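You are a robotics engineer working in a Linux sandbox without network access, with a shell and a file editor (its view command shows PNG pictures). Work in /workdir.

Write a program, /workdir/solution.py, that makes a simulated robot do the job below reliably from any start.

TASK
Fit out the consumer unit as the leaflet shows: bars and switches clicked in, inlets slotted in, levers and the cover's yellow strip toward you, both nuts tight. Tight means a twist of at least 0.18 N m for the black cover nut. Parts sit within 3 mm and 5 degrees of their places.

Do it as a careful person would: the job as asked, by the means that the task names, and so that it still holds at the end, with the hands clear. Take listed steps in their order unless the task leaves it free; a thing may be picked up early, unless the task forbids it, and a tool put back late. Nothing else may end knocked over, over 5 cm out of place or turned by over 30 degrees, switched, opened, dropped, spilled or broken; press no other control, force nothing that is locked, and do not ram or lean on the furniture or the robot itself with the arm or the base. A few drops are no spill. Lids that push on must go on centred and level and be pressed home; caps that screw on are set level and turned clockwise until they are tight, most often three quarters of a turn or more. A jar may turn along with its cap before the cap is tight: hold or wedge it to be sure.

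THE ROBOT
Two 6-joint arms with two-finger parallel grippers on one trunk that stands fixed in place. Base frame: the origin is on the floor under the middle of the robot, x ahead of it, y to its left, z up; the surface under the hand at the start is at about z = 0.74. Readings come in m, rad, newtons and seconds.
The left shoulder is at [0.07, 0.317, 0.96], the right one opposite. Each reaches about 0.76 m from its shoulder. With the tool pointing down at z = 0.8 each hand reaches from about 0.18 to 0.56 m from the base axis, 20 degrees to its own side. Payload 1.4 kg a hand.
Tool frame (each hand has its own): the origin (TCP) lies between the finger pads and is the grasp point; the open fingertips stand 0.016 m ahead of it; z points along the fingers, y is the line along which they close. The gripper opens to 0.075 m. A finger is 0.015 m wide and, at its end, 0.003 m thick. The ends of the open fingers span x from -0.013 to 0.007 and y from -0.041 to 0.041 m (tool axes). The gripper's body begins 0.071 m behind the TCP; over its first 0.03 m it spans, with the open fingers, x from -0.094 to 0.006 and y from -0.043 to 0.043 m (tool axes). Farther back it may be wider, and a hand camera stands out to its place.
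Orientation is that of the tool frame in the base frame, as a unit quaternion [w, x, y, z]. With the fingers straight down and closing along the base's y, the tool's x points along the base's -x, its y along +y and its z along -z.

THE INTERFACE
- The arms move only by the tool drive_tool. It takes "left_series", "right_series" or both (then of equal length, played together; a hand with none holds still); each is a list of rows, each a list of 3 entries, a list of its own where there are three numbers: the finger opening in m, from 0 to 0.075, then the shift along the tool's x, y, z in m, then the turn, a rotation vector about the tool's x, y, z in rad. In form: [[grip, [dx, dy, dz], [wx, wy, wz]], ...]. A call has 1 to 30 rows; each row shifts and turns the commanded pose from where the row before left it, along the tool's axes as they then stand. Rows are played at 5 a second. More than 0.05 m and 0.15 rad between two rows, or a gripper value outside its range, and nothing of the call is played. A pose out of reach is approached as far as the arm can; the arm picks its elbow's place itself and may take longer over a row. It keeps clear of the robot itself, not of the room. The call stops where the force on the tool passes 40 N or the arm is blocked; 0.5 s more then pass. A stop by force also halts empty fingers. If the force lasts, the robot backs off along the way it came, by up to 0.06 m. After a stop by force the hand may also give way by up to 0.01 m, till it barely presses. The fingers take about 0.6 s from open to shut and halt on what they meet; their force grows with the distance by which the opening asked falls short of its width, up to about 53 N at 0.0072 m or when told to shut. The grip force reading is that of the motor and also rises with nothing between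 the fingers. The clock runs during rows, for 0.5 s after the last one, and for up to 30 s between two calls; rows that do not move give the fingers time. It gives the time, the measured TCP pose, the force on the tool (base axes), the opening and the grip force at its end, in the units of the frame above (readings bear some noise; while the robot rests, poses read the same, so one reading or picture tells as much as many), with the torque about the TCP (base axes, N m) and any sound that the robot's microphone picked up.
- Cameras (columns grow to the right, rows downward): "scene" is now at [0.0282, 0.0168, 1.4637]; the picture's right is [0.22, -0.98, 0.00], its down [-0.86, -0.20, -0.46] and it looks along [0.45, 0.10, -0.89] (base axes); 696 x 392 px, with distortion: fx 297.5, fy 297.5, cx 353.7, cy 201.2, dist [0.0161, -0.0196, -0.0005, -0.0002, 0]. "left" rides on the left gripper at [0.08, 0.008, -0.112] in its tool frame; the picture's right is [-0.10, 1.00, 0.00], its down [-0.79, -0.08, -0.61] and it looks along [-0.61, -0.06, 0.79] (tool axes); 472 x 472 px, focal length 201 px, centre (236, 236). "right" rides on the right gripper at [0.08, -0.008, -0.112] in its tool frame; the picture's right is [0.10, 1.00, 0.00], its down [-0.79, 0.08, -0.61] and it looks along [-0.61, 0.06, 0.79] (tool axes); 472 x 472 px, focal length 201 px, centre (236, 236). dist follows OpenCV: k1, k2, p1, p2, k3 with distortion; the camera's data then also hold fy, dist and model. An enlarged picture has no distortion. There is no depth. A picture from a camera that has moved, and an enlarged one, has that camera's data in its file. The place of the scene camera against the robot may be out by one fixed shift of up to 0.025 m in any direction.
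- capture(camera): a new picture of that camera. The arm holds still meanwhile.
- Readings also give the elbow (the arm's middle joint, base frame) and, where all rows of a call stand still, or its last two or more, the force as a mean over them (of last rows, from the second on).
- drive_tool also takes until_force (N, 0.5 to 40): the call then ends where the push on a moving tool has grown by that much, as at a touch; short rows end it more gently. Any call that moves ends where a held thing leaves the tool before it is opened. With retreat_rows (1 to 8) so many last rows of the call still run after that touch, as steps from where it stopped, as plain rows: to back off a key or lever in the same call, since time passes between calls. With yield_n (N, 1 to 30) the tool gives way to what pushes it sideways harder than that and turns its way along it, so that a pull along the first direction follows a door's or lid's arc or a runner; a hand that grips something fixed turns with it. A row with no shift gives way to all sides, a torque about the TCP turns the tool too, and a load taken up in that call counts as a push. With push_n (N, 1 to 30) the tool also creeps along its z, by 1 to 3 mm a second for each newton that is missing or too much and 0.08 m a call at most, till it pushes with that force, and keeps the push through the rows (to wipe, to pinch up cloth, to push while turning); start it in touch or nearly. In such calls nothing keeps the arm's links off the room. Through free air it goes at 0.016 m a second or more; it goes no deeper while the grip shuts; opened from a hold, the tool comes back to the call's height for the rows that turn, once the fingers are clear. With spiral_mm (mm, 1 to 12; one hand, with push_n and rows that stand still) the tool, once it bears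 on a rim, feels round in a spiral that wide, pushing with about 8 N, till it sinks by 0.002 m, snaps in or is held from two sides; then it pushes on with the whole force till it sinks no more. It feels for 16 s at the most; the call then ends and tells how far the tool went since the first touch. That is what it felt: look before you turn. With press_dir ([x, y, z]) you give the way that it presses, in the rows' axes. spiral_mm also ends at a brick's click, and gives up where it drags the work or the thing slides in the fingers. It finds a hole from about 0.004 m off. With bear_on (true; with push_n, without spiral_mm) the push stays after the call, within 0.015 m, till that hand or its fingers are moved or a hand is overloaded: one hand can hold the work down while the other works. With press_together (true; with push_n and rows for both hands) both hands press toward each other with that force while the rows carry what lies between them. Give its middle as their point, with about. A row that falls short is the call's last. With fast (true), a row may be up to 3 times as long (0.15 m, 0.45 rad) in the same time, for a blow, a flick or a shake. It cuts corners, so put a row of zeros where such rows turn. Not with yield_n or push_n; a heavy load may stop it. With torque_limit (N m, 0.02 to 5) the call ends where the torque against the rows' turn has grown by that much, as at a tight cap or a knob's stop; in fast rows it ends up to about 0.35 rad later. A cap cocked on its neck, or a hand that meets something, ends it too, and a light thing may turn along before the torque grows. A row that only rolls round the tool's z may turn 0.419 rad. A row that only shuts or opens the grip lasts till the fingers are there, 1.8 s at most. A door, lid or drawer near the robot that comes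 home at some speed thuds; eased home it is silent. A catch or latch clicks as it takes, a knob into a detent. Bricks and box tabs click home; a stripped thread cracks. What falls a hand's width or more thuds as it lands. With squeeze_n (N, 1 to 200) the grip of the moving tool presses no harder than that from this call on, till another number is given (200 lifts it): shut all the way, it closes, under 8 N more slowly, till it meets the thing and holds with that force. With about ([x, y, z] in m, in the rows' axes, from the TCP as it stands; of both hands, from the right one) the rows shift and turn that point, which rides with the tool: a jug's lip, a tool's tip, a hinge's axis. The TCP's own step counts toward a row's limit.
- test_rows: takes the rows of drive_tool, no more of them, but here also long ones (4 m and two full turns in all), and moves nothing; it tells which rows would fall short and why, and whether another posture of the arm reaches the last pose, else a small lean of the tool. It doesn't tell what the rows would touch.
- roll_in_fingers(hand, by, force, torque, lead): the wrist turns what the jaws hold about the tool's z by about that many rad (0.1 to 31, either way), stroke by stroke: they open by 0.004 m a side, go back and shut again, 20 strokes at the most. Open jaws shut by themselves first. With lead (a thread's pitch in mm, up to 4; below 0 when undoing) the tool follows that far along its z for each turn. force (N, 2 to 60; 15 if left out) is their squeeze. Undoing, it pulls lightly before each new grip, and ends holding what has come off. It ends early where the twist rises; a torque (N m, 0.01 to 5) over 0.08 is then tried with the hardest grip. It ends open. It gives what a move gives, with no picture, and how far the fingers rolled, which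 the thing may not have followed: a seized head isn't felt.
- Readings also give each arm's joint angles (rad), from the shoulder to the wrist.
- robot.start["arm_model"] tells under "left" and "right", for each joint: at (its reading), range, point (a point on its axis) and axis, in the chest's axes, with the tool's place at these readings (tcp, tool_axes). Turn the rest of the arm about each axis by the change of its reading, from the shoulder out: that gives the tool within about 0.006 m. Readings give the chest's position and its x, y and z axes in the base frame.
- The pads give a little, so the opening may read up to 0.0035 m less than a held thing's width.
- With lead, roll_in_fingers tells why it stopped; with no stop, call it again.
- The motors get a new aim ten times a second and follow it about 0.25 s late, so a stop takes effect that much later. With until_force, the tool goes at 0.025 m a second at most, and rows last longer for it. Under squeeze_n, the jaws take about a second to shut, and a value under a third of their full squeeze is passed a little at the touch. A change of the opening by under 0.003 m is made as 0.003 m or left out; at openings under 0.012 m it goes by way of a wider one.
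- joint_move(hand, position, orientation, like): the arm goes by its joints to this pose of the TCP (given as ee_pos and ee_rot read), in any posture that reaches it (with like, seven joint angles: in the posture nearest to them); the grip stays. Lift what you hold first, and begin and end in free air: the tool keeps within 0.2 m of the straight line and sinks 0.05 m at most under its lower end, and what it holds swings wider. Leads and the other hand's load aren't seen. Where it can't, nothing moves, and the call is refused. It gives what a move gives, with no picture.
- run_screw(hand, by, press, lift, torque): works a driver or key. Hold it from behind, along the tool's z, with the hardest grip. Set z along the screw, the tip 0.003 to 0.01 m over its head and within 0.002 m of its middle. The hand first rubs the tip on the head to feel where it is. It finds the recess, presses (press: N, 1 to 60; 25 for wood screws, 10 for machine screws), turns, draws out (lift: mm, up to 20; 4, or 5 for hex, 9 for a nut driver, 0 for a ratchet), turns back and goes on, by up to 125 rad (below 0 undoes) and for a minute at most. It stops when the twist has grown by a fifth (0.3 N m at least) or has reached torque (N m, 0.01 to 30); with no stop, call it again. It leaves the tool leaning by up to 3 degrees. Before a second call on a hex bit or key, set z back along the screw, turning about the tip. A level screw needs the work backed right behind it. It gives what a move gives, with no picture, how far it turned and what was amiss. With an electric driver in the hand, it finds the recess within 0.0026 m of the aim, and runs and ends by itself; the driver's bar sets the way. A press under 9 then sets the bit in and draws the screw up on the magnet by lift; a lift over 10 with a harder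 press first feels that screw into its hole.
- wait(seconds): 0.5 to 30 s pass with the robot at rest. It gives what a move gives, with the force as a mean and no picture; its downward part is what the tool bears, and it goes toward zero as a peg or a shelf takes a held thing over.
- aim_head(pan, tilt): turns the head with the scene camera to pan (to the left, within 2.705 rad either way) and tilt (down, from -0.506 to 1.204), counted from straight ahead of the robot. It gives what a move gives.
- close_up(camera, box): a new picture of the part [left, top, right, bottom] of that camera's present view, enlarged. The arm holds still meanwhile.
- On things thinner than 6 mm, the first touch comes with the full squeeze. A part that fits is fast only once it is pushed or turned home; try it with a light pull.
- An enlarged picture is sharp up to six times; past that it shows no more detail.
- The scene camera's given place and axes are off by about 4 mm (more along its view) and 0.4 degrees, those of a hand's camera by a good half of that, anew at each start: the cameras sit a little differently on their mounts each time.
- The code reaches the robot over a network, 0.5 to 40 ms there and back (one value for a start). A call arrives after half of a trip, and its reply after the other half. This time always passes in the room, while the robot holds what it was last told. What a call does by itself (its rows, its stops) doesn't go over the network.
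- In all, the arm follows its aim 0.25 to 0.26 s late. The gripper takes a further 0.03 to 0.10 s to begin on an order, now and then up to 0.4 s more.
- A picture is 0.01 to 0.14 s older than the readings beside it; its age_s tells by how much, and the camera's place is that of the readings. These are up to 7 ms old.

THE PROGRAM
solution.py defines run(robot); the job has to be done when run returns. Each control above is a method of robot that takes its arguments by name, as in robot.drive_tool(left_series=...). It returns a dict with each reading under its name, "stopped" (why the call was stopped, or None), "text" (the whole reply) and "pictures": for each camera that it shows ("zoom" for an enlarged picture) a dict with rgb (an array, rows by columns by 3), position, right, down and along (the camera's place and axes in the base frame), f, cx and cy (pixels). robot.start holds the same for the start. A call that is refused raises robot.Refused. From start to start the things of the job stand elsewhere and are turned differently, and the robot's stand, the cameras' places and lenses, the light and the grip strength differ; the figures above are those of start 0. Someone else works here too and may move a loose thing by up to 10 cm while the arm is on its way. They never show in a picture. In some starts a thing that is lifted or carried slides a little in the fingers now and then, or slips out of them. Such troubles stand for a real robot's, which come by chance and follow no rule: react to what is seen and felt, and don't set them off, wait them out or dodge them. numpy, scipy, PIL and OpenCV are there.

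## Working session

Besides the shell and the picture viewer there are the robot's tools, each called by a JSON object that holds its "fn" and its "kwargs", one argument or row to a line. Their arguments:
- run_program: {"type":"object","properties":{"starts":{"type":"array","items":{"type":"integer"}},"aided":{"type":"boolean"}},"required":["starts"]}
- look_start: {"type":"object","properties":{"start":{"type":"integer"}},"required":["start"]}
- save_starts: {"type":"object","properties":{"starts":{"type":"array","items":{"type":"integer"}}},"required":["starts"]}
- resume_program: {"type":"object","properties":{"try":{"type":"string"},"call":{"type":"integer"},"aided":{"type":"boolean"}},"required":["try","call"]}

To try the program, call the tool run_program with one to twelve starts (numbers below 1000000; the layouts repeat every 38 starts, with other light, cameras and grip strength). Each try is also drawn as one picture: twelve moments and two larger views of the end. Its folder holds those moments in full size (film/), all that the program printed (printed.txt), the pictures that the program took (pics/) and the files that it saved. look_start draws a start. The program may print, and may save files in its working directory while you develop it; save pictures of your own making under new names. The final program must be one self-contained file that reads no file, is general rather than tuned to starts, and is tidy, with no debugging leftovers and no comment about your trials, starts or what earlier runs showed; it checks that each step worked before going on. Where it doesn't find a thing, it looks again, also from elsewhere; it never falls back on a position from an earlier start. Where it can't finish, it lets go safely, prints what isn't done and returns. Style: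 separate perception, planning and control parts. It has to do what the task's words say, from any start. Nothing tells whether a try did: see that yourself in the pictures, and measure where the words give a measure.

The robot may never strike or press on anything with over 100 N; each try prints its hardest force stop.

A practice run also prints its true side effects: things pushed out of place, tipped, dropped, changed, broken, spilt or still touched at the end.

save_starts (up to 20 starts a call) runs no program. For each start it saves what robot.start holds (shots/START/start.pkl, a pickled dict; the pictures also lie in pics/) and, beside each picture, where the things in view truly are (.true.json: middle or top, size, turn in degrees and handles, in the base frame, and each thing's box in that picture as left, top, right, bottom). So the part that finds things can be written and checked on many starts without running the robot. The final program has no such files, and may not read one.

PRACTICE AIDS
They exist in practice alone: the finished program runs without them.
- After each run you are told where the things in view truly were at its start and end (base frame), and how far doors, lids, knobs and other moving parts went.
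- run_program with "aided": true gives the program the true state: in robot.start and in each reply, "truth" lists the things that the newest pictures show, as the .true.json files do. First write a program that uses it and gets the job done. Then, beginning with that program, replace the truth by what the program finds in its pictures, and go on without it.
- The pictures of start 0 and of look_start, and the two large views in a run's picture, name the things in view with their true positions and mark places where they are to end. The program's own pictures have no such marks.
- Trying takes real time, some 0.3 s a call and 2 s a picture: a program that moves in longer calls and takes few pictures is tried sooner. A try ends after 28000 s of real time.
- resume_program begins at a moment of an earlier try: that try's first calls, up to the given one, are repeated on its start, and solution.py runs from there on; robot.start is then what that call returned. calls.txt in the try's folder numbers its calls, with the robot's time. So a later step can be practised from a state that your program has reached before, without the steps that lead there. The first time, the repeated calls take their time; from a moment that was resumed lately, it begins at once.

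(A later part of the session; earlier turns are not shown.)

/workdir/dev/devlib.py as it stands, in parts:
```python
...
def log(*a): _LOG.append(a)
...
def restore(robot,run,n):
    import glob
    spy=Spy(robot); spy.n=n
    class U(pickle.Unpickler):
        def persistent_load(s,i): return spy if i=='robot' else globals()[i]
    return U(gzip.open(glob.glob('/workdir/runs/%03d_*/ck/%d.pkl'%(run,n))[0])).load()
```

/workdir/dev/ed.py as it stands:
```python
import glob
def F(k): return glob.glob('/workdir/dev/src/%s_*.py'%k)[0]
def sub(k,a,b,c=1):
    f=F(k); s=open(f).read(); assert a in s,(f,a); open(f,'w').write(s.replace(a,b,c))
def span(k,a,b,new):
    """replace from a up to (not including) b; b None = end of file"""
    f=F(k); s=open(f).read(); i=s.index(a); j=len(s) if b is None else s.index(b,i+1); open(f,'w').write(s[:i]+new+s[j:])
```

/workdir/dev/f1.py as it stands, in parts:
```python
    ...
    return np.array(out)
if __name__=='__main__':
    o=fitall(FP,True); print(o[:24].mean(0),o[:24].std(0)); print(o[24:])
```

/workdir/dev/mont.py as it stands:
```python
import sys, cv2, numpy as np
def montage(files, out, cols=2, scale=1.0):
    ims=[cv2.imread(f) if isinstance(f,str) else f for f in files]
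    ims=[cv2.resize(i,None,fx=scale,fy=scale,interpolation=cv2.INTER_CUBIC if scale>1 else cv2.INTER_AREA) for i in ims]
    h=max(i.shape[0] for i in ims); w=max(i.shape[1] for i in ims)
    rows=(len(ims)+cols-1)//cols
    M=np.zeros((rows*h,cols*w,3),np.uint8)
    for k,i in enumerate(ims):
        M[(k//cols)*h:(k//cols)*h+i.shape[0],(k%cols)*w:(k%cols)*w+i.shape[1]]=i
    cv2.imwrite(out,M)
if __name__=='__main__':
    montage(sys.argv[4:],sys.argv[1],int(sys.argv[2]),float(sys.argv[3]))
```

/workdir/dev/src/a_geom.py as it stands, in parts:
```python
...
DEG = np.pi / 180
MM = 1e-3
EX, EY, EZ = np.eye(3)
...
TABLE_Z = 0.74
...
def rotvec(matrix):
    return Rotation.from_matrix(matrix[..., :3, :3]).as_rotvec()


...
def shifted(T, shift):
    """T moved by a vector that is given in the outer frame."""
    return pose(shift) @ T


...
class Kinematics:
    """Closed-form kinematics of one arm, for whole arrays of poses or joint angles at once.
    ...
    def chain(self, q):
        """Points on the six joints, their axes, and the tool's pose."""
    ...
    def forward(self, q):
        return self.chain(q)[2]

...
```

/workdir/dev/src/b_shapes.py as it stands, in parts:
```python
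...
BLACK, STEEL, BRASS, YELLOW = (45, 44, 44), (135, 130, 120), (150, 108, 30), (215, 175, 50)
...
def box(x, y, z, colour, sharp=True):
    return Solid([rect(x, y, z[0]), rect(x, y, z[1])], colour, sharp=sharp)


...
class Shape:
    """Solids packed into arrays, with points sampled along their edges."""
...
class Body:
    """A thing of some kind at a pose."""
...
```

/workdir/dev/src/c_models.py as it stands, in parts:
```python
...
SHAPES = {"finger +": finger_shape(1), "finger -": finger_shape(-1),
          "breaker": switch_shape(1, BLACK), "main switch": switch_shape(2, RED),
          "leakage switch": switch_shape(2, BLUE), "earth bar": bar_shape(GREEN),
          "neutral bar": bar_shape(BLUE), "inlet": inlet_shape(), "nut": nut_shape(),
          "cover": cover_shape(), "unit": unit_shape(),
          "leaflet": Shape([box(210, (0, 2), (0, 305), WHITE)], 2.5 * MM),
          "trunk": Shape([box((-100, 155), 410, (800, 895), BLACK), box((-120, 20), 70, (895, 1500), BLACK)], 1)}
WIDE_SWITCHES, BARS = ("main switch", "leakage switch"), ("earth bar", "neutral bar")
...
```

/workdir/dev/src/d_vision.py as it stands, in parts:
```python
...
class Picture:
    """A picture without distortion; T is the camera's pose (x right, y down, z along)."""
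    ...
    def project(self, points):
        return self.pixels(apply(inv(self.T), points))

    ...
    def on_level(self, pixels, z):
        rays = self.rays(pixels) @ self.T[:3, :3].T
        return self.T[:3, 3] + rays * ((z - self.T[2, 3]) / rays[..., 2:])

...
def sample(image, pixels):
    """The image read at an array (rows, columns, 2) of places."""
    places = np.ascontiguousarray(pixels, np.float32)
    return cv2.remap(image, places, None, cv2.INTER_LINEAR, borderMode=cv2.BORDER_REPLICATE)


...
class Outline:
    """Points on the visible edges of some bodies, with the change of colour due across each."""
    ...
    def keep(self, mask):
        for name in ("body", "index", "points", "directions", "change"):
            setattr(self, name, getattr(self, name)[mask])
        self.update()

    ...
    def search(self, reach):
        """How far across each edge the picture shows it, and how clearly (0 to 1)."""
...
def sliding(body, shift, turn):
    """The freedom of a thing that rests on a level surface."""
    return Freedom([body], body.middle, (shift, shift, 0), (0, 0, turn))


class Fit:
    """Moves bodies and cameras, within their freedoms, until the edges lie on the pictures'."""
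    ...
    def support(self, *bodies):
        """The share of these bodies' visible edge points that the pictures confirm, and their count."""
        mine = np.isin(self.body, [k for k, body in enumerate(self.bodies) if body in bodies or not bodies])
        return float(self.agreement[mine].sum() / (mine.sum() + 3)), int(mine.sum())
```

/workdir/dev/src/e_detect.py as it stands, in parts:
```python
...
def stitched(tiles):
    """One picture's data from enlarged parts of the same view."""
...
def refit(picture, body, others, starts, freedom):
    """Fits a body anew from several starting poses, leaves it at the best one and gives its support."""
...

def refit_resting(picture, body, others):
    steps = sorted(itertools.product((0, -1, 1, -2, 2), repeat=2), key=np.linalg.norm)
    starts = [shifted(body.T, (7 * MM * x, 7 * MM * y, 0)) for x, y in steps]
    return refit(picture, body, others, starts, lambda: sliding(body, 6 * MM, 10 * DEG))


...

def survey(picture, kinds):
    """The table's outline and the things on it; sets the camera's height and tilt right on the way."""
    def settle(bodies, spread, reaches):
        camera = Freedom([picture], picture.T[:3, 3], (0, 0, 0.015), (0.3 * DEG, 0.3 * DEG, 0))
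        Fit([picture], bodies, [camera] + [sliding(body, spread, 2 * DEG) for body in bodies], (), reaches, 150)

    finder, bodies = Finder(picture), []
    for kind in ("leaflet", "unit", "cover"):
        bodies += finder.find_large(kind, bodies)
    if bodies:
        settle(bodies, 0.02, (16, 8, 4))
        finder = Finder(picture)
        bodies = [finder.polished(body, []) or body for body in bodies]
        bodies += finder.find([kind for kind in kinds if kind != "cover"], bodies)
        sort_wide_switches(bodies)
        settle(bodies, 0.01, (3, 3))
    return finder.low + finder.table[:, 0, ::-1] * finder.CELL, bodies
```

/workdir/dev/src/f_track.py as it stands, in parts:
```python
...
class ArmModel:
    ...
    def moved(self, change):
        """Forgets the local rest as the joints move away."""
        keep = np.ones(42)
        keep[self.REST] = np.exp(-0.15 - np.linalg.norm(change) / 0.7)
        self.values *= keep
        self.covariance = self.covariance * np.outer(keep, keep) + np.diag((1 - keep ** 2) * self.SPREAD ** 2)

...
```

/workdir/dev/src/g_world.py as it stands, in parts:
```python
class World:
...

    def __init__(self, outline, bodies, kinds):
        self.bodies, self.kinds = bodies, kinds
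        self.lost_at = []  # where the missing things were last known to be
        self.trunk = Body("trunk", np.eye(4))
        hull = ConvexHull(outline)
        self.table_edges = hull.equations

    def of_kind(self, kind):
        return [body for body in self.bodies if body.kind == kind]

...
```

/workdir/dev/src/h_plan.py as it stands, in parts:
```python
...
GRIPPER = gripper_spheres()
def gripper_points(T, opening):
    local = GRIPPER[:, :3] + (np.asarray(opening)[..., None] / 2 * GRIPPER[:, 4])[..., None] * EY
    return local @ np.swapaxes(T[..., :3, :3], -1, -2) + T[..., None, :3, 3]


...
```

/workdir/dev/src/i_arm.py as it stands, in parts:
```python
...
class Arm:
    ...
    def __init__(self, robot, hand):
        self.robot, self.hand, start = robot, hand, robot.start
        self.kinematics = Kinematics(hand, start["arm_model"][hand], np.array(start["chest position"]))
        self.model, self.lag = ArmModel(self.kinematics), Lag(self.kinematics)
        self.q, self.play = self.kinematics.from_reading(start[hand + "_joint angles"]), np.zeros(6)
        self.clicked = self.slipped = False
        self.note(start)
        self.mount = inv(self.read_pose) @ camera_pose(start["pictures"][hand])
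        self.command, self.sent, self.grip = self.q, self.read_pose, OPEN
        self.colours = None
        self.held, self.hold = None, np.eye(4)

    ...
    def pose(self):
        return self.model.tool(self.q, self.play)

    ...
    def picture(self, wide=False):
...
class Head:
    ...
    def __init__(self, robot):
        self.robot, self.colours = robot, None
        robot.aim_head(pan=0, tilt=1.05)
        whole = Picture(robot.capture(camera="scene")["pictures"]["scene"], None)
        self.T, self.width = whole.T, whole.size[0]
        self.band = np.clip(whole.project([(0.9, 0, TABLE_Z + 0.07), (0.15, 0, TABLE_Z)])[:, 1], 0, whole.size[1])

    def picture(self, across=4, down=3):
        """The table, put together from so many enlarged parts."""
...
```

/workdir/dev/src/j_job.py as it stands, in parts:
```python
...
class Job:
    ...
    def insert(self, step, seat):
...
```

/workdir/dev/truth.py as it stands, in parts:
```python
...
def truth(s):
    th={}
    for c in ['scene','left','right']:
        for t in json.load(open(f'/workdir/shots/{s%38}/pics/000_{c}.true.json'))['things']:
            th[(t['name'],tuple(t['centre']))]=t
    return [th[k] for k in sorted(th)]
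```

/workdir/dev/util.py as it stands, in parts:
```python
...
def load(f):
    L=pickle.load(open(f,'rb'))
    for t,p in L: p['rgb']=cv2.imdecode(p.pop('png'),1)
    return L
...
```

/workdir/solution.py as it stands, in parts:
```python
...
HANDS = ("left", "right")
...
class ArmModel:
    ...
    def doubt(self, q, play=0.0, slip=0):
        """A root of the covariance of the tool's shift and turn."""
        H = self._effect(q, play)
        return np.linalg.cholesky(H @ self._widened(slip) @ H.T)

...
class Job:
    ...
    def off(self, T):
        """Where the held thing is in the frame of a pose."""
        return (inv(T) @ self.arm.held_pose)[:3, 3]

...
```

```bash
cd /workdir/dev; cat util.py | head -40; cat > off.py <<'EOF'
# offline: load all sources + restore checkpoints
import os,sys,glob
os.environ['OMP_NUM_THREADS']=os.environ['OPENBLAS_NUM_THREADS']='1'
os.makedirs('/tmp/off',exist_ok=True); os.chdir('/tmp/off')
exec(compile(''.join(open(f).read() for f in sorted(glob.glob('/workdir/dev/src/*.py'))+['/workdir/dev/devlib.py']),'/workdir/solution.py','exec'))
class _R: start={}; Refused=Exception
def ck(run,n): return restore(_R,run,n)
def logs(run): return pickle.load(open(glob.glob('/workdir/runs/%s*/log.pkl'%run)[0],'rb'))
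_F=sys.stdout
EOF
sed -i "s#'/workdir/runs/%03d_\*/ck/%d.pkl'%(run,n)#'/workdir/runs/%s*/ck/%d.pkl'%(run,n)#" devlib.py
python3 - <<'EOF'
exec(open('/workdir/dev/off.py').read())
q=np.array([-0.205,1.139,-0.918,1.21,0.023,-0.375])
for n in (45,70,86):
    job=ck('019_start27',n)[0]
    for h in HANDS[:1+(n==70)]:
        m=job.arms[h].model; print(n,h,m.values[:18]*1e3,m.values[30:36]*1e3, np.sqrt(np.diag(m.covariance))[:12]*1e3, np.linalg.norm(m.doubt(q)[:3],axis=1)*1e3)
    print([(b.kind,b.middle*1e3) for b in job.world.bodies if b.kind in('nut','cover','unit')])
EOF
```

```text
import pickle, cv2, numpy as np, sys
sys.path.insert(0,'/workdir/dev')
from mont import montage
np.set_printoptions(precision=4,suppress=True,linewidth=160)
def load(f):
    L=pickle.load(open(f,'rb'))
    for t,p in L: p['rgb']=cv2.imdecode(p.pop('png'),1)
    return L
def bgr(p): return np.ascontiguousarray(p['rgb'][:,:,::-1])
def proj(p,P):
    R=np.array([p['right'],p['down'],p['along']]); c=(np.asarray(P)-p['position'])@R.T
    return c[...,:2]/c[...,2:]*p['f']+[p['cx'],p['cy']]
def rectify(p,O,U,V,ur,vr,s=5,step=10,off=0.5):
    us=np.arange(ur[0],ur[1],1/s); vs=np.arange(vr[1],vr[0],-1/s)
    P=np.array(O)+us[None,:,None]*1e-3*np.array(U)+vs[:,None,None]*1e-3*np.array(V)
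    uv=(proj(p,P)-off).astype(np.float32); im=cv2.remap(bgr(p),uv[...,0],uv[...,1],cv2.INTER_CUBIC)
    im=(255*(im/255.)**0.7).astype(np.uint8); o=im.copy()
    for u in range(int(np.ceil(ur[0]/step))*step,ur[1],step):
        x=int((u-ur[0])*s); cv2.line(o,(x,0),(x,o.shape[0]),(0,255,255) if u else (0,0,255),1)
    for v in range(int(np.ceil(vr[0]/step))*step,vr[1],step):
        y=int((vr[1]-v)*s); cv2.line(o,(0,y),(o.shape[1],y),(0,255,255) if v else (0,0,255),1)
    o=cv2.addWeighted(o,0.35,im,0.65,0)
    for u in range(int(np.ceil(ur[0]/step))*step,ur[1],step*(1 if s*step>35 else 2)): cv2.putText(o,str(u),(int((u-ur[0])*s),12),0,0.4,(255,255,255),1)
    for v in range(int(np.ceil(vr[0]/step))*step,vr[1],step): cv2.putText(o,str(v),(0,int((vr[1]-v)*s)),0,0.4,(255,255,255),1)
    return o
def src(*names):
    import glob
    return ''.join(open(f).read() for f in sorted(glob.glob('/workdir/dev/src/*.py')) if not names or f.split('/')[-1][0] in names[0])
def draw(pic,outline=None,s=2,crop=None,gamma=0.8):
    im=cv2.resize(np.ascontiguousarray(pic.rgb[:,:,::-1]),None,fx=s,fy=s,interpolation=cv2.INTER_CUBIC)
    im=(255*(im/255.)**gamma).astype(np.uint8)
    if outline is not None and len(outline.pixels):
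        off,cl=outline.search(3)
        for (u,v),o,c in zip(outline.pixels,off,cl):
            col=(0,255,0) if abs(o)<1.2 and c>0.3 else ((0,255,255) if c>0.3 else (0,0,255))
            cv2.circle(im,(int(((u+.5)*s-.5)*16),int(((v+.5)*s-.5)*16)),12 if s<2 else 18,col,-1,cv2.LINE_AA,4)
    if crop is not None: im=im[max(0,int(crop[1]*s)):int(crop[3]*s),max(0,int(crop[0]*s)):int(crop[2]*s)]
    return im
def mosaic(tiles,f=None):
    f=f or np.mean([p['f'] for p in tiles])
45 left [ 32.5 -19.4  -1.6  -3.1 -12.8  -3.4  -6.2   2.8   9.2  50.9  12.8   5.1   0.0   0.6   0.0   7.7   4.7   1.0] [ 0.4  0.2  0.5  4.4 -1.6 -0.1] [3.2 1.5 2.7 1.3 2.6 7.0 7.2 6.0 9.5 9.7 1.6 5.4] [0.7 0.9 1.3]
[('unit', array([454.9,   9.1, 774.2])), ('cover', array([ 488.0, -396.3,  763.0])), ('nut', array([560.0, 171.5, 753.0])), ('nut', array([195.7, 333.6, 753.0]))]
70 left [ 32.5 -19.4  -1.6  -3.1 -12.8  -3.4  -6.2   2.8   9.2  50.9  12.8   5.1   0.0   0.6   0.0   7.7   4.7   1.0] [ 0.4  0.2  0.5  4.4 -1.6 -0.1] [3.2 1.5 2.7 1.3 2.6 7.0 7.2 6.0 9.5 9.7 1.6 5.4] [1.1 1.0 1.3]
70 right [ 30.6 -21.2  -2.3  -1.8 -22.1   0.9   0.1   4.6   5.3  11.5   0.8  29.1   0.0   1.3  -0.4   5.8   6.0   1.0] [0.2 0.4 0.9 1.0 2.9 0.3] [3.1 2.1 2.9 2.0 2.4 7.0 7.2 8.6 9.6 8.6 2.2 5.3] [1.0 0.9 0.9]
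[('unit', array([454.9,   9.1, 774.2])), ('nut', array([559.1, 170.9, 753.0])), ('nut', array([195.7, 333.6, 753.0])), ('cover', array([454.9,   9.1, 784.5]))]
86 left [ 31.4 -19.4  -0.1  -2.9 -12.4  -3.7  -5.7   4.9   9.3  48.5  12.8   5.4   0.0   0.8  -0.2   7.3   4.0   1.0] [ 0.5  0.2  1.0  4.2 -2.4  0.0] [3.1 1.4 2.4 1.3 2.5 7.0 7.2 5.8 9.0 8.7 1.5 5.3] [0.6 0.4 0.5]
[('unit', array([454.9,   9.1, 774.2])), ('nut', array([195.7, 333.6, 753.0])), ('cover', array([454.9,   9.1, 784.5]))]
```

```bash
cd /workdir; ls runs/019_start27/pics | tail -24 | tr '\n' ' '; sed -n 70,86p runs/019_start27/calls.txt | tr '\n' ';'; python3 - <<'EOF'
exec(open('/workdir/dev/off.py').read())
import json
job=ck('019_start27',70)[0]; arm=job.arms['left']
F=[l for l in logs('019_start27') if l[0]=='follow']
fs=sorted(glob.glob('/workdir/runs/019_start27/pics/*.json'))[-7:]
for f,l in ((fs[0],F[-6]),(fs[3],F[-5]),(fs[4],F[-3])):
    d=json.load(open(f)); print(f[-14:],d.get('age_s'),(np.array(d['position'])-(arm.kinematics.forward(l[4])@arm.mount)[:3,3])*1e3)
EOF
```

```text
073_zoom.json 073_zoom.png 076_zoom.json 076_zoom.png 081_zoom.json 081_zoom.png 084_zoom.json 084_zoom.png 087_zoom.json 087_zoom.png 093_zoom.json 093_zoom.png 094_zoom.json 094_zoom.png 095_zoom.json 095_zoom.png 097_zoom.json 097_zoom.png 101_zoom.json 101_zoom.png 104_zoom.json 104_zoom.png 106_zoom.json 106_zoom.png 70 126.7 s close_up;71 134.6 s drive_tool;72 136.5 s drive_tool;73 143.1 s drive_tool;74 143.1 s close_up;75 143.5 s close_up;76 143.5 s close_up;77 145.9 s drive_tool;78 145.9 s close_up;79 147.1 s drive_tool;80 148.0 s drive_tool;81 150.3 s drive_tool;82 150.3 s close_up;83 153.5 s drive_tool;84 153.5 s close_up;85 155.3 s drive_tool;86 155.4 s close_up;/093_zoom.json 0.042 [ 1.5 -0.4 -1.0]
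/097_zoom.json 0.038 [ 1.4 -0.9 -0.9]
/101_zoom.json 0.018 [ 1.9 -0.4 -0.4]
```

```bash
cd /workdir; python3 - <<'EOF'
exec(open('/workdir/dev/off.py').read())
import json
job=ck('019_start27',70)[0]; arm=job.arms['left']; W=job.world
F=[l for l in logs('019_start27') if l[0]=='follow']
d=json.load(open('/workdir/runs/019_start27/pics/093_zoom.json')); d['rgb']=cv2.imread('/workdir/runs/019_start27/pics/093_zoom.png')[:,:,::-1].copy()
arm.model.moved(np.ones(6)); arm.q=F[-6][4]; arm.play=F[-6][6]; arm.opening=.036
p=Picture(d,arm.colours,arm.pose@arm.mount)
keep(p,Outline(p,W.bodies))
EOF
python3 dev/mont.py /tmp/m.png 2 0.8 /tmp/off/v/001.jpg runs/019_start27/v/023.jpg
```

```text
(no output)
```

View /tmp/m.png

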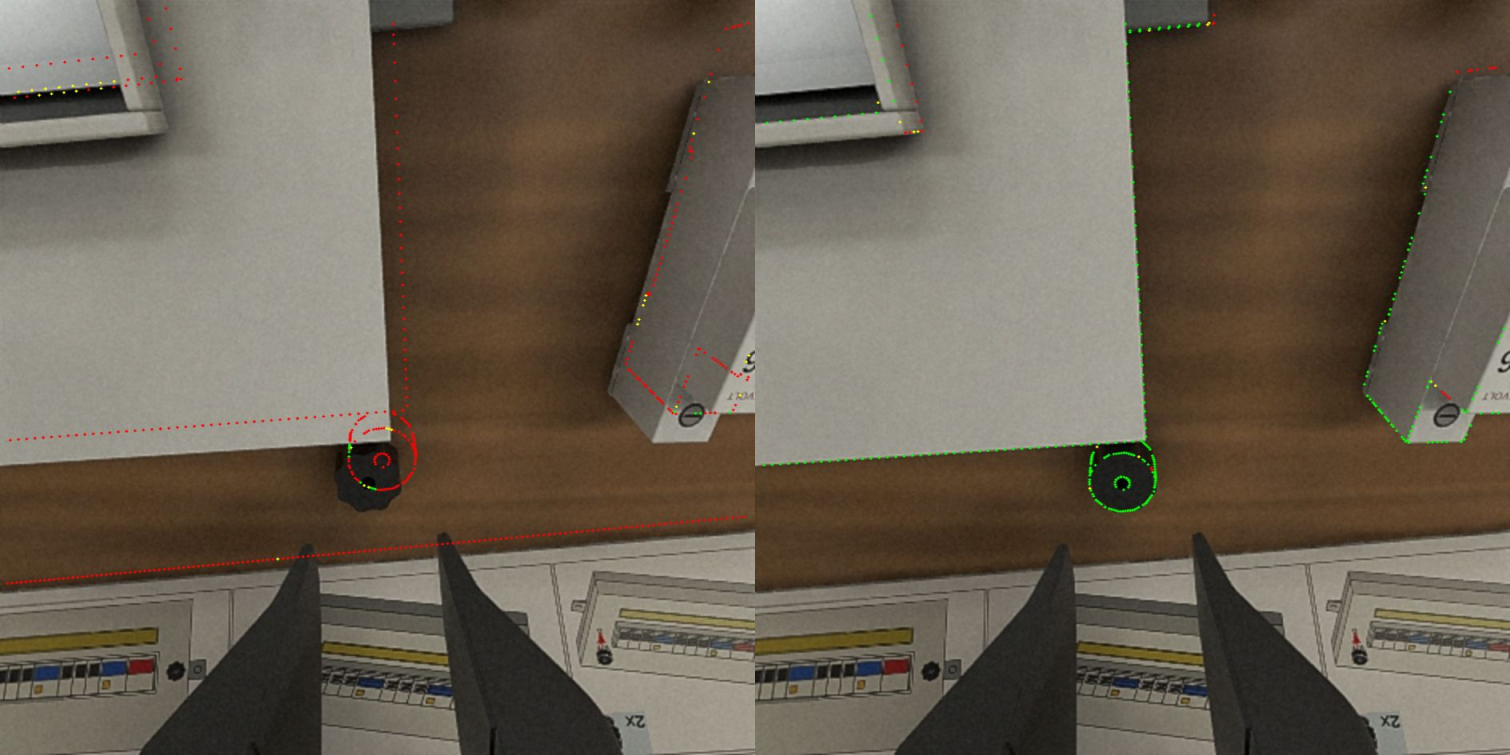

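```bash
cd /workdir; cat > dev/sc1.py <<'EOF'
exec(open('/workdir/dev/off.py').read())
import re
d=pickle.load(open('/workdir/shots/22/start.pkl','rb'))
K={h:Kinematics(h,d['arm_model'][h],np.array(d['chest position'])) for h in HANDS}
print(K['left'].root*1e3)
D=[]
for l in logs('020'):
    if l[0]!='test': continue
    m=re.search(r'\(row (\d+): ([^;]*); short by ([\d.]+) m',l[3])
    k=int(m[1])-1 if m else 12
    for q in l[2][4:k]: D.append((l[1],q,0,0))
    if m and 'body' in m[2]: D.append((l[1],l[2][k],1,float(m[3])))
    elif m: print(m[2],end='; ')
Y=np.array([x[2] for x in D]); S=np.array([x[3] for x in D]); print(len(Y),Y.sum())
C=[];R0=[]
for h,q,_,_ in D:
    T=K[h].forward(q); c=gripper_points(T,0.075); c[:5]+=K[h].camera_skew*GRIPPER[:5,:1]*T[:3,1]; 
    s=np.array([1,1 if h=='left' else -1,1]); C.append(c*s)
C=np.array(C); root=K['left'].root; Q=np.array([x[1] for x in D])
if __name__=='__main__':
  im=np.full((800,1600,3),255,np.uint8)
  for c,y,s in sorted(zip(C,Y,S),key=lambda t:t[1]):
    if y and s>0.02: continue
    cam=c[0]; col=(0,0,255) if y else (0,160,0)
    low=c[c[:,2]-GRIPPER[:,3]<0.93]; 
    p=c[np.argmin(c[:,0]-GRIPPER[:,3]+np.maximum(c[:,2]-.9,0))]
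    if abs(p[1]-root[1])>0.12 and p[1]<0.4: cv2.circle(im,(int(p[0]*2500),int((1.08-p[2])*2500)),3,col,-1 if (p==cam).all() else 1)
    r=np.linalg.norm(c[:,:2]-root[:2],axis=1); p=c[r.argmin()]
    if abs(p[1]-root[1])<0.06 or p[1]>0.4: cv2.circle(im,(800+int(r.min()*2500),int((1.08-p[2])*2500)),3,col,-1 if (p==cam).all() else 1)
  for x in range(0,300,50):
    for o in (0,800): cv2.line(im,(o+int(x*2.5),0),(o+int(x*2.5),800),(200,200,200)); cv2.putText(im,str(x),(o+int(x*2.5),12),0,.4,0)
  for z in range(800,1080,50): cv2.line(im,(0,int((1080-z)*2.5)),(1600,int((1080-z)*2.5)),(200,200,200)); cv2.putText(im,str(z),(0,int((1080-z)*2.5)),0,.4,0)
  cv2.imwrite('/tmp/m.png',im)
EOF
python3 dev/sc1.py
```

```text
[ 60.0 299.9 960.0]
3798 175
```

View /tmp/m.png

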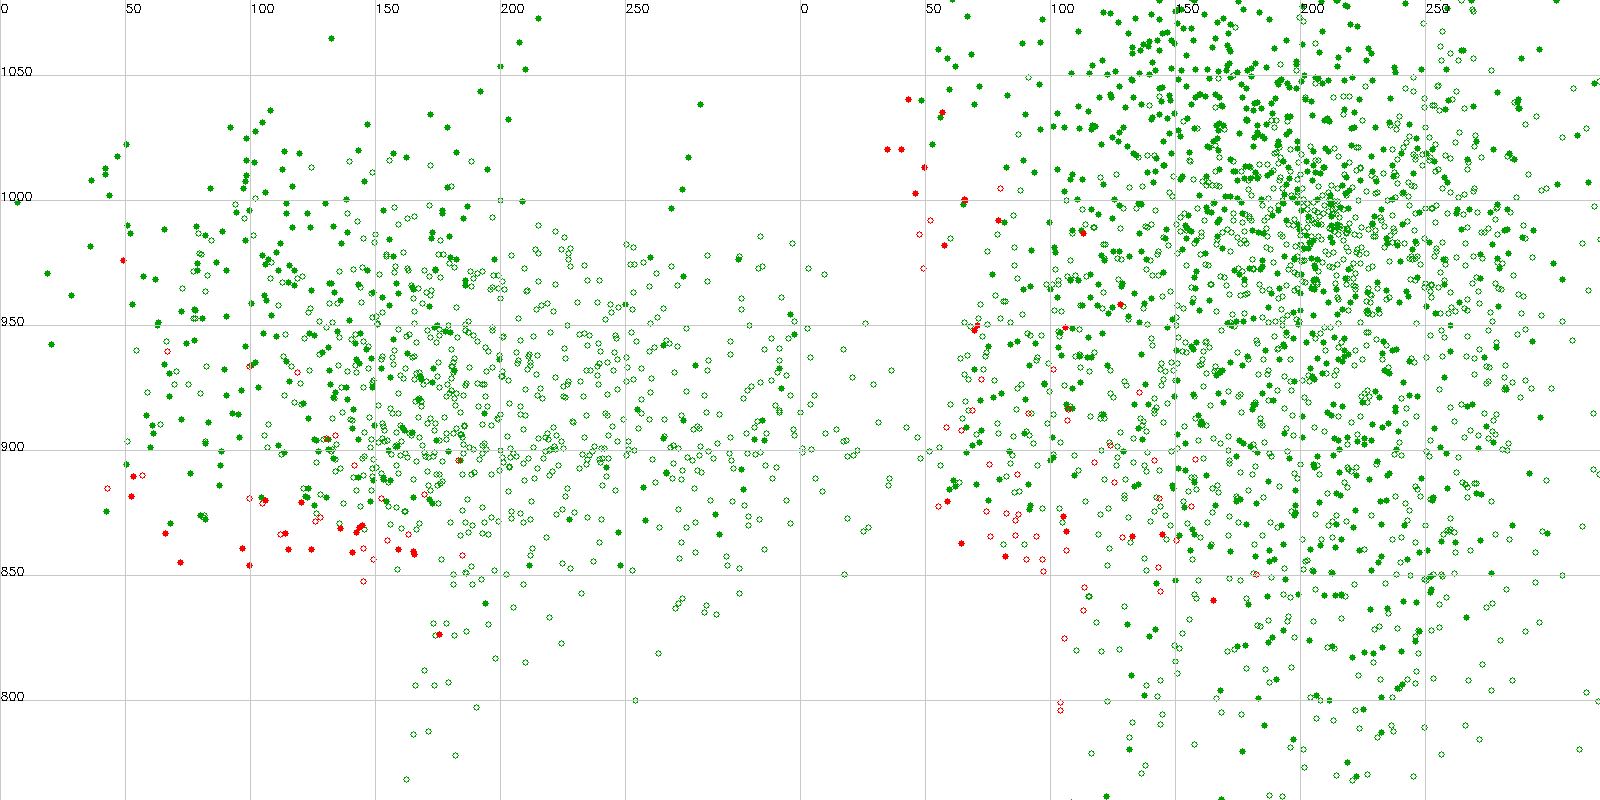

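```bash
cd /workdir; cat > dev/sc2.py <<'EOF'
__name__='x'
exec(open('/workdir/dev/sc1.py').read())
from scipy.optimize import minimize
J=np.array([K[h].chain(q)[0]*[1,1 if h=='left' else -1,1] for h,q,_,_ in D])
def seg(c,a,b):
    t=np.clip(((c-a)*(b-a)).sum(-1)/((b-a)**2).sum(-1),0,1); return np.linalg.norm(c-a-t[...,None]*(b-a),axis=-1)
def parts(p,C,J):
    fx,top,hy,bot,rb,ru,cam=p*1e-3
    r=GRIPPER[:,3]+cam*(np.arange(len(GRIPPER))<5)
    b=np.maximum(np.array([-1,-hy,bot])-C,C-[fx,hy,top]); plate=np.linalg.norm(np.maximum(b,0),axis=-1)+np.minimum(b.max(-1),0)
    base=seg(C,root*[1,1,0]+[0,0,.85],root)-rb; up=seg(C,J[:,None,1],J[:,None,2])-ru
    return np.array([(x-r).min(1) for x in (plate,base,up)])
def loss(p):
    d=parts(p,C,J).min(0)*1e3; return np.log1p(np.log1p(np.exp(np.clip(d*(2*Y-1)/2,-30,30)))).sum()
r=minimize(loss,[160,850,410,800,35,35,0],method='Powell',options=dict(maxfev=500)); print(r.x,r.fun)
P=parts(r.x,C,J)*1e3; d=P.min(0)
print('blocked with room',np.sort(d[Y==1])[-12:],P.argmin(0)[Y==1][np.argsort(d[Y==1])[-12:]]); print('free without',np.sort(d[Y==0])[:12],P.argmin(0)[Y==0][np.argsort(d[Y==0])[:12]])
print((Q[Y==1][np.argsort(d[Y==1])[-6:]]*100).round())
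for q in ([-0.272,-0.206,1.33,-0.307,0.336,-0.286],[-.274,-.349,1.256,-.087,.34,-.29],[-0.266,0.278,1.399,-0.859,0.334,-0.285]):
    j,_,T=K['left'].chain(np.array(q)); c=gripper_points(T,.075); print(parts(r.x,c[None],j[None]).ravel()*1e3,c[0]*1e3,T[:3,3]*1e3,j[3]*1e3)
EOF
python3 dev/sc2.py; cat dev/cal5.py | head -40
```

```text
[ 60.0 299.9 960.0]
3798 175
[161.7 856.4 433.3 782.7  38.0  44.9  -2.0] 54.84401714200021
blocked with room [ 1.2  1.2  1.3  1.4  1.8  1.8  1.9  1.9  2.4  2.5 14.1 23.5] [0 0 2 0 2 0 0 0 0 2 0 1]
free without [-5.6 -4.8 -4.1 -3.9 -3.9 -3.1 -2.5 -2.4 -2.4 -1.9 -1.1 -0.9] [2 0 0 0 0 0 0 0 2 2 0 0]
[[  36.0   15.0  103.0   23.0  -27.0   35.0]
 [-124.0  -10.0  123.0   16.0   94.0 -134.0]
 [ 110.0   68.0   70.0   78.0  -90.0   21.0]
 [ -30.0  -49.0  108.0   89.0  -42.0   74.0]
 [  75.0  -67.0  133.0   17.0    9.0   27.0]
 [ -91.0  -66.0  121.0   69.0   84.0  -87.0]]
[-6.1 69.5 85.8] [170.6 247.4 844.0] [318.3 272.6 823.1] [ 181.3  266.1 1023.4]
[ 4.3 71.1 76.3] [172.1 246.4 872.6] [319.6 272.2 851.5] [ 183.2  265.3 1052.1]
[-5.9 85.7 94.8] [170.8 248.1 784.5] [318.4 273.9 763.4] [181.7 266.7 963.9]
exec(open('cal2.py').read().split("G={")[0])
for s in (39,40,41):
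  for h in HANDS:
    D=[o for o in pickle.load(open(f'../data/cal_{s}.pkl','rb')) if o[0]==h and o[5]>.75]
    m=ArmModel(K[h]); o=D[0]; out=[]
    for k in range(8):
        m.learn(o[1],o[2],o[4],np.linalg.inv(np.eye(6)+m.doubt(o[1],o[2]).T@np.diag(1/np.r_[[4e-4]*3,[1.5e-3]*3]**2)@m.doubt(o[1],o[2]))); m.moved(np.ones(6)*3)
        dd=[np.linalg.norm(m.doubt(x[1],x[2])[:3]) for x in D]; e=[gap(m.tool(x[1],x[2]),x[4])[0] for x in D]
        out.append('%.1f:%.1f/%.1f'%(max(dd)*1e3,np.median(e)*1e3,np.sort(e)[-3]*1e3)); o=D[np.argmax(dd)]
    print(s,h,*out)
```

```bash
cd /workdir; python3 - <<'EOF'
exec(open('/workdir/dev/off.py').read())
sys.path.insert(0,'/workdir/dev'); from truth import truth
for r,s in (('017_start22',22),('018_start22',22),('018_start0',0),('019_start27',27)):
    n=min(int(os.path.basename(f)[:-4]) for f in glob.glob('/workdir/runs/%s/ck/*'%r)); job=ck(r,n)[0]
    c=[t['centre'] for t in truth(s) if 'cover' in t['name']][0]
    d=pickle.load(open('/workdir/shots/%d/start.pkl'%s,'rb'))
    print(r,'off',(job.world.of_kind('cover')[0].middle-c)*1e3,*[job.arms[h].model.values[:12]*1e3 for h in HANDS],sep='\n   '); print('   cam',getattr(job,'head',None) and job.head.T[:3,3]*1e3, np.array(d['pictures']['scene']['position'])*1e3)
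EOF
python3 -c "
import cv2,numpy as np
a=[cv2.resize(cv2.imread('/workdir/runs/%s/v/001.jpg'%r)[-330:],(1500,180)) for r in ('018_start22','018_start0','019_start27','015_start39')]
cv2.imwrite('/tmp/m.png',np.vstack(a))"
```

```text
017_start22
   off
   [11.0  4.6  0.0]
   [ 39.4  10.7  -3.3   0.4 -19.0  -2.2  -3.8   9.8   2.4  23.4  -8.3 -65.2]
   [ 23.6   6.1  -2.1  -1.0 -11.8  -0.2  -3.1   2.1   5.0  -1.4 -20.2  41.3]
   cam None [  40.1    7.0 1473.3]
018_start22
   off
   [11.1  4.9 -0.0]
   [ 37.7  10.4  -1.7   0.1 -17.5  -2.1  -3.6  10.2   5.7  17.6  -8.0 -66.2]
   [ 25.5   7.1  -2.7  -0.2 -13.5   0.0  -2.5   1.6   1.8   1.7 -22.3  40.7]
   cam [  33.7   -0.1 1465.7] [  40.1    7.0 1473.3]
018_start0
   off
   [-14.7   0.7  -0.0]
   [-17.9   1.7  -1.9   0.2  -8.2   2.0   4.5   0.9  -4.9 -42.8 -20.7  23.1]
   [  6.3  -2.0  -3.4  -2.2 -11.3   0.2  -0.8  -0.5   7.8  32.5  -2.3  48.8]
   cam [  33.4    0.1 1464.9] [  28.2   16.8 1463.7]
019_start27
   off
   [  5.0 -17.3  -0.0]
   [ 32.5 -19.4  -1.6  -3.1 -12.8  -3.4  -6.2   2.8   9.2  50.9  12.8   5.1]
   [ 30.1 -20.9  -3.3  -2.0 -21.0   0.8   0.1   5.6   3.1  13.6   0.1  28.4]
   cam [  33.3   -0.1 1470.6] [  28.8   -2.3 1462.7]
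```

View /tmp/m.png

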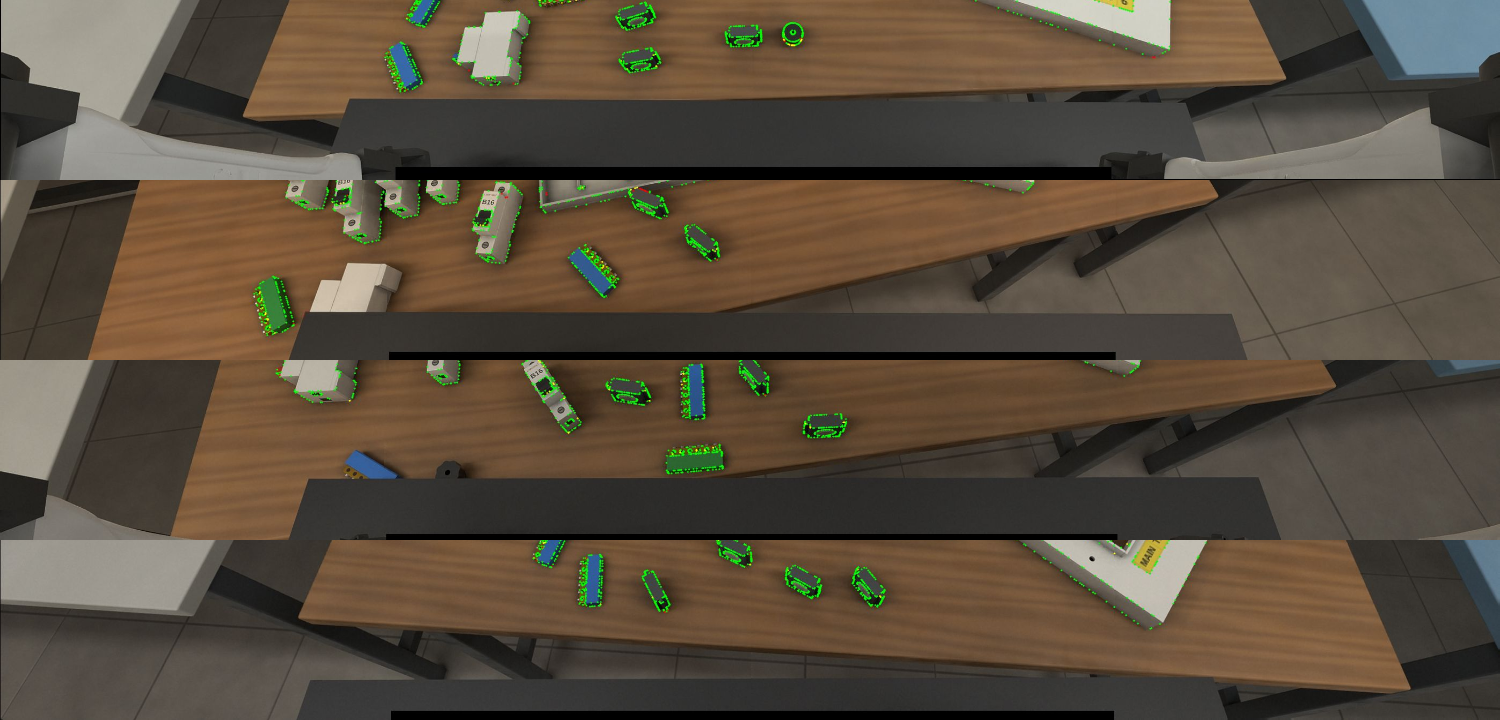

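```bash
cd /workdir; python3 - <<'EOF'
exec(open('/workdir/dev/off.py').read())
import json
for r,off in (('018_start22',(11.1,4.9)),('018_start0',(-14.7,.7)),('019_start27',(5,-17.3))):
    n=min(int(os.path.basename(f)[:-4]) for f in glob.glob('/workdir/runs/%s/ck/*'%r)); job=ck(r,n)[0]
    fs=sorted(glob.glob('/workdir/runs/%s/pics/*zoom.json'%r))[:12]
    T=[dict(json.load(open(f)),rgb=cv2.imread(f[:-4]+'png')[:,:,::-1].copy()) for f in fs]
    p=Picture(stitched(T),job.head.colours,job.head.T)
    for top in (836,846,856):
        A=[]
        for s in (1,-1):
            SHAPES['p']=Shape([box((50,150),(250*s,420*s),(top-60,top),BLACK)],2*MM); b=Body('p',pose(np.r_[off,0]*MM))
            f=Fit([p],[b],[sliding(b,.02,0)],(),(30,15,6,3)); A+=[b.T[:2,3]*1e3-off+(150,420*s),round(f.support()[0],2)]
        print(r,top,*A)
EOF
```

```text
018_start22 836 [149.7 416.4] 0.03 [ 151.0 -422.3] 0.01
018_start22 846 [150.9 409.9] 0.02 [ 178.0 -415.3] 0.21
018_start22 856 [150.5 424.3] 0.01 [ 175.8 -433.0] 0.23
018_start0 836 [131.6 397.1] 0.59 [ 132.0 -398.4] 0.46
018_start0 846 [130.3 399.0] 0.56 [ 164.1 -418.9] 0.48
018_start0 856 [163.3 434.2] 0.62 [ 162.1 -433.9] 0.59
019_start27 836 [149.4 421.5] 0.01 [ 150.7 -417.9] 0.01
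019_start27 846 [149.7 418.2] 0.02 [ 149.2 -420.9] 0.01
019_start27 856 [163.7 434.3] 0.43 [ 163.7 -435.0] 0.57
```

```bash
cd /workdir/dev; python3 - <<'EOF'
from ed import *
sub('c','''          "trunk": Shape([box((-100, 155), 410, (800, 895), BLACK), box((-120, 20), 70, (895, 1500), BLACK)], 1)}''',
'''          "trunk": Shape([box((135, 162), 434, (780, 857), BLACK), box((-100, 135), 434, (780, 857), BLACK, sharp=False),
                          box((-120, 20), 70, (857, 1400), BLACK, sharp=False)], 2 * MM)}''')
sub('e','''def refit_resting(picture, body, others):
    steps = sorted(itertools.product((0, -1, 1, -2, 2), repeat=2), key=np.linalg.norm)
    starts = [shifted(body.T, (7 * MM * x, 7 * MM * y, 0)) for x, y in steps]
    return refit(picture, body, others, starts, lambda: sliding(body, 6 * MM, 10 * DEG))
''','''def refit_resting(picture, body, others, spacing=7 * MM, turn=10 * DEG):
    steps = sorted(itertools.product((0, -1, 1, -2, 2), repeat=2), key=np.linalg.norm)
    starts = [shifted(body.T, (spacing * x, spacing * y, 0)) for x, y in steps]
    return refit(picture, body, others, starts, lambda: sliding(body, spacing, turn))
''')
EOF
cd /workdir; python3 - <<'EOF'
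exec(open('/workdir/dev/off.py').read())
import json
for r,off in (('018_start22',(11.1,4.9)),('018_start0',(-14.7,.7)),('019_start27',(5,-17.3))):
    n=min(int(os.path.basename(f)[:-4]) for f in glob.glob('/workdir/runs/%s/ck/*'%r)); job=ck(r,n)[0]
    fs=sorted(glob.glob('/workdir/runs/%s/pics/*zoom.json'%r))[:12]
    T=[dict(json.load(open(f)),rgb=cv2.imread(f[:-4]+'png')[:,:,::-1].copy()) for f in fs]
    p=Picture(stitched(T),job.head.colours,job.head.T)
    b=Body('trunk',np.eye(4)); t=time.time(); s=refit_resting(p,b,[],0.012,0); print(r,s,b.T[:2,3]*1e3-off,time.time()-t)
    b=Body('trunk',np.eye(4)); s=Fit([p],[b],[sliding(b,.02,0.01)],job.world.bodies,(60,60,25,10,4)).support(); print(r,s,b.T[:2,3]*1e3-off,rotvec(b.T)/DEG)
EOF
```

```text
018_start22 0.3792594116078708 [5.3 1.8] 0.4115734100341797
018_start22 (0.3125393277181723, 326) [8.2 0.2] [0.0 0.0 0.6]
018_start0 0.7230635581767814 [ 0.9 -0.4] 0.3719344139099121
018_start0 (0.9234530098829996, 326) [ 0.6 -0.2] [ 0.0  0.0 -0.1]
019_start27 0.8315589557369796 [ 1.5 -0.3] 0.03362298011779785
019_start27 (0.8830261046934126, 320) [ 1.5 -0.3] [0.0 0.0 0.0]
```

```bash
cd /workdir/dev; python3 - <<'EOF'
from ed import *
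sub('e','''def refit_resting(picture, body, others, spacing=7 * MM, turn=10 * DEG):''','''def refit_resting(picture, body, others):''')
sub('e','''(spacing * x, spacing * y, 0)''','''(7 * MM * x, 7 * MM * y, 0)''')
sub('e','''sliding(body, spacing, turn)''','''sliding(body, 6 * MM, 10 * DEG)''')
sub('c','''Shape([box((135, 162), 434, (780, 857), BLACK), box((-100, 135), 434, (780, 857), BLACK, sharp=False),
                          box((-120, 20), 70, (857, 1400), BLACK, sharp=False)], 2 * MM)}''','''Shape([box((-100, 163), 434, (780, 857), BLACK, False), box((-120, 20), 70, (857, 1400), BLACK)], 1)}''')
sub('e','''def survey(''','''def find_trunk(picture):
    """The robot's own plate in the frame of a scene picture, by its front and side edges."""
    high, steps = SHAPES["trunk"].corners[0].max(0), np.arange(-32, 33) * MM

    def edge(points, outward):
        colours = np.log(sample(picture.image, picture.project(points[:, None] + steps[:, None] * outward)) + 12)
        change = np.minimum(np.linalg.norm(colours[:, 2:] - colours[:, :-2], axis=2), 0.3).mean(0)
        return steps[1:][np.argmax(change > 0.75 * change.max())]

    x = edge(np.linspace(high * (1, -0.9, 1), high * (1, 0.9, 1), 200), EX)
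    y = edge(high + np.outer(x - np.linspace(0.003, 0.02, 20), EX), EY)
    return Body("trunk", pose((x, y, 0)))


def survey(''')
sub('e','''    return finder.low + finder.table[:, 0, ::-1] * finder.CELL, bodies''','''    return finder.low + finder.table[:, 0, ::-1] * finder.CELL, bodies, find_trunk(picture)''')
sub('e','''"""The table's outline and the things on it;''','''"""The table's outline, the things on it and the trunk;''')
sub('g','''outline, bodies, kinds):
        self.bodies, self.kinds = bodies, kinds''','''outline, bodies, trunk, kinds):
        self.bodies, self.trunk, self.kinds = bodies, trunk, kinds''')
sub('g','''        self.trunk = Body("trunk", np.eye(4))
''','')
sub('i','(0.15, 0, TABLE_Z)','(0.125, 0, TABLE_Z)')
EOF
cd /workdir; python3 - <<'EOF'
exec(open('/workdir/dev/off.py').read())
sys.path.insert(0,'/workdir/dev'); from util import load
for s in range(15):
    L=load(f'/workdir/data/scene_{s}.pkl'); m=stitched([p for t,p in L if t=='tile']); pic=Picture(m,None)
    off=pickle.load(open(f'/workdir/data/map_{s}.pkl','rb'))[2]
    print(s,((find_trunk(pic).T[:2,3]-off[:2])*1e3).round(),(pic.on_level([pic.size[0]/2,pic.size[1]],.857)[0]*1e3).round(),end=' | ')
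EOF
```

```text
0 [-0.0000 -4.0000] 96.0 | 1 [ 1.0000 -1.0000] 96.0 | 2 [ 3.0000 -2.0000] 97.0 | 3 [ 0.0000 -2.0000] 106.0 | 4 [5.0000 5.0000] 95.0 | 5 [16.0000  7.0000] 107.0 | 6 [ -4.0000 -10.0000] 109.0 | 7 [ -0.0000 -10.0000] 107.0 | 8 [1.0000 2.0000] 96.0 | 9 [ 2.0000 -7.0000] 96.0 | 10 [ 6.0000 -9.0000] 96.0 | 11 [ 3.0000 -8.0000] 96.0 | 12 [3.0000 4.0000] 102.0 | 13 [-2.0000  2.0000] 96.0 | 14 [-3.0000 -5.0000] 95.0 | 
```

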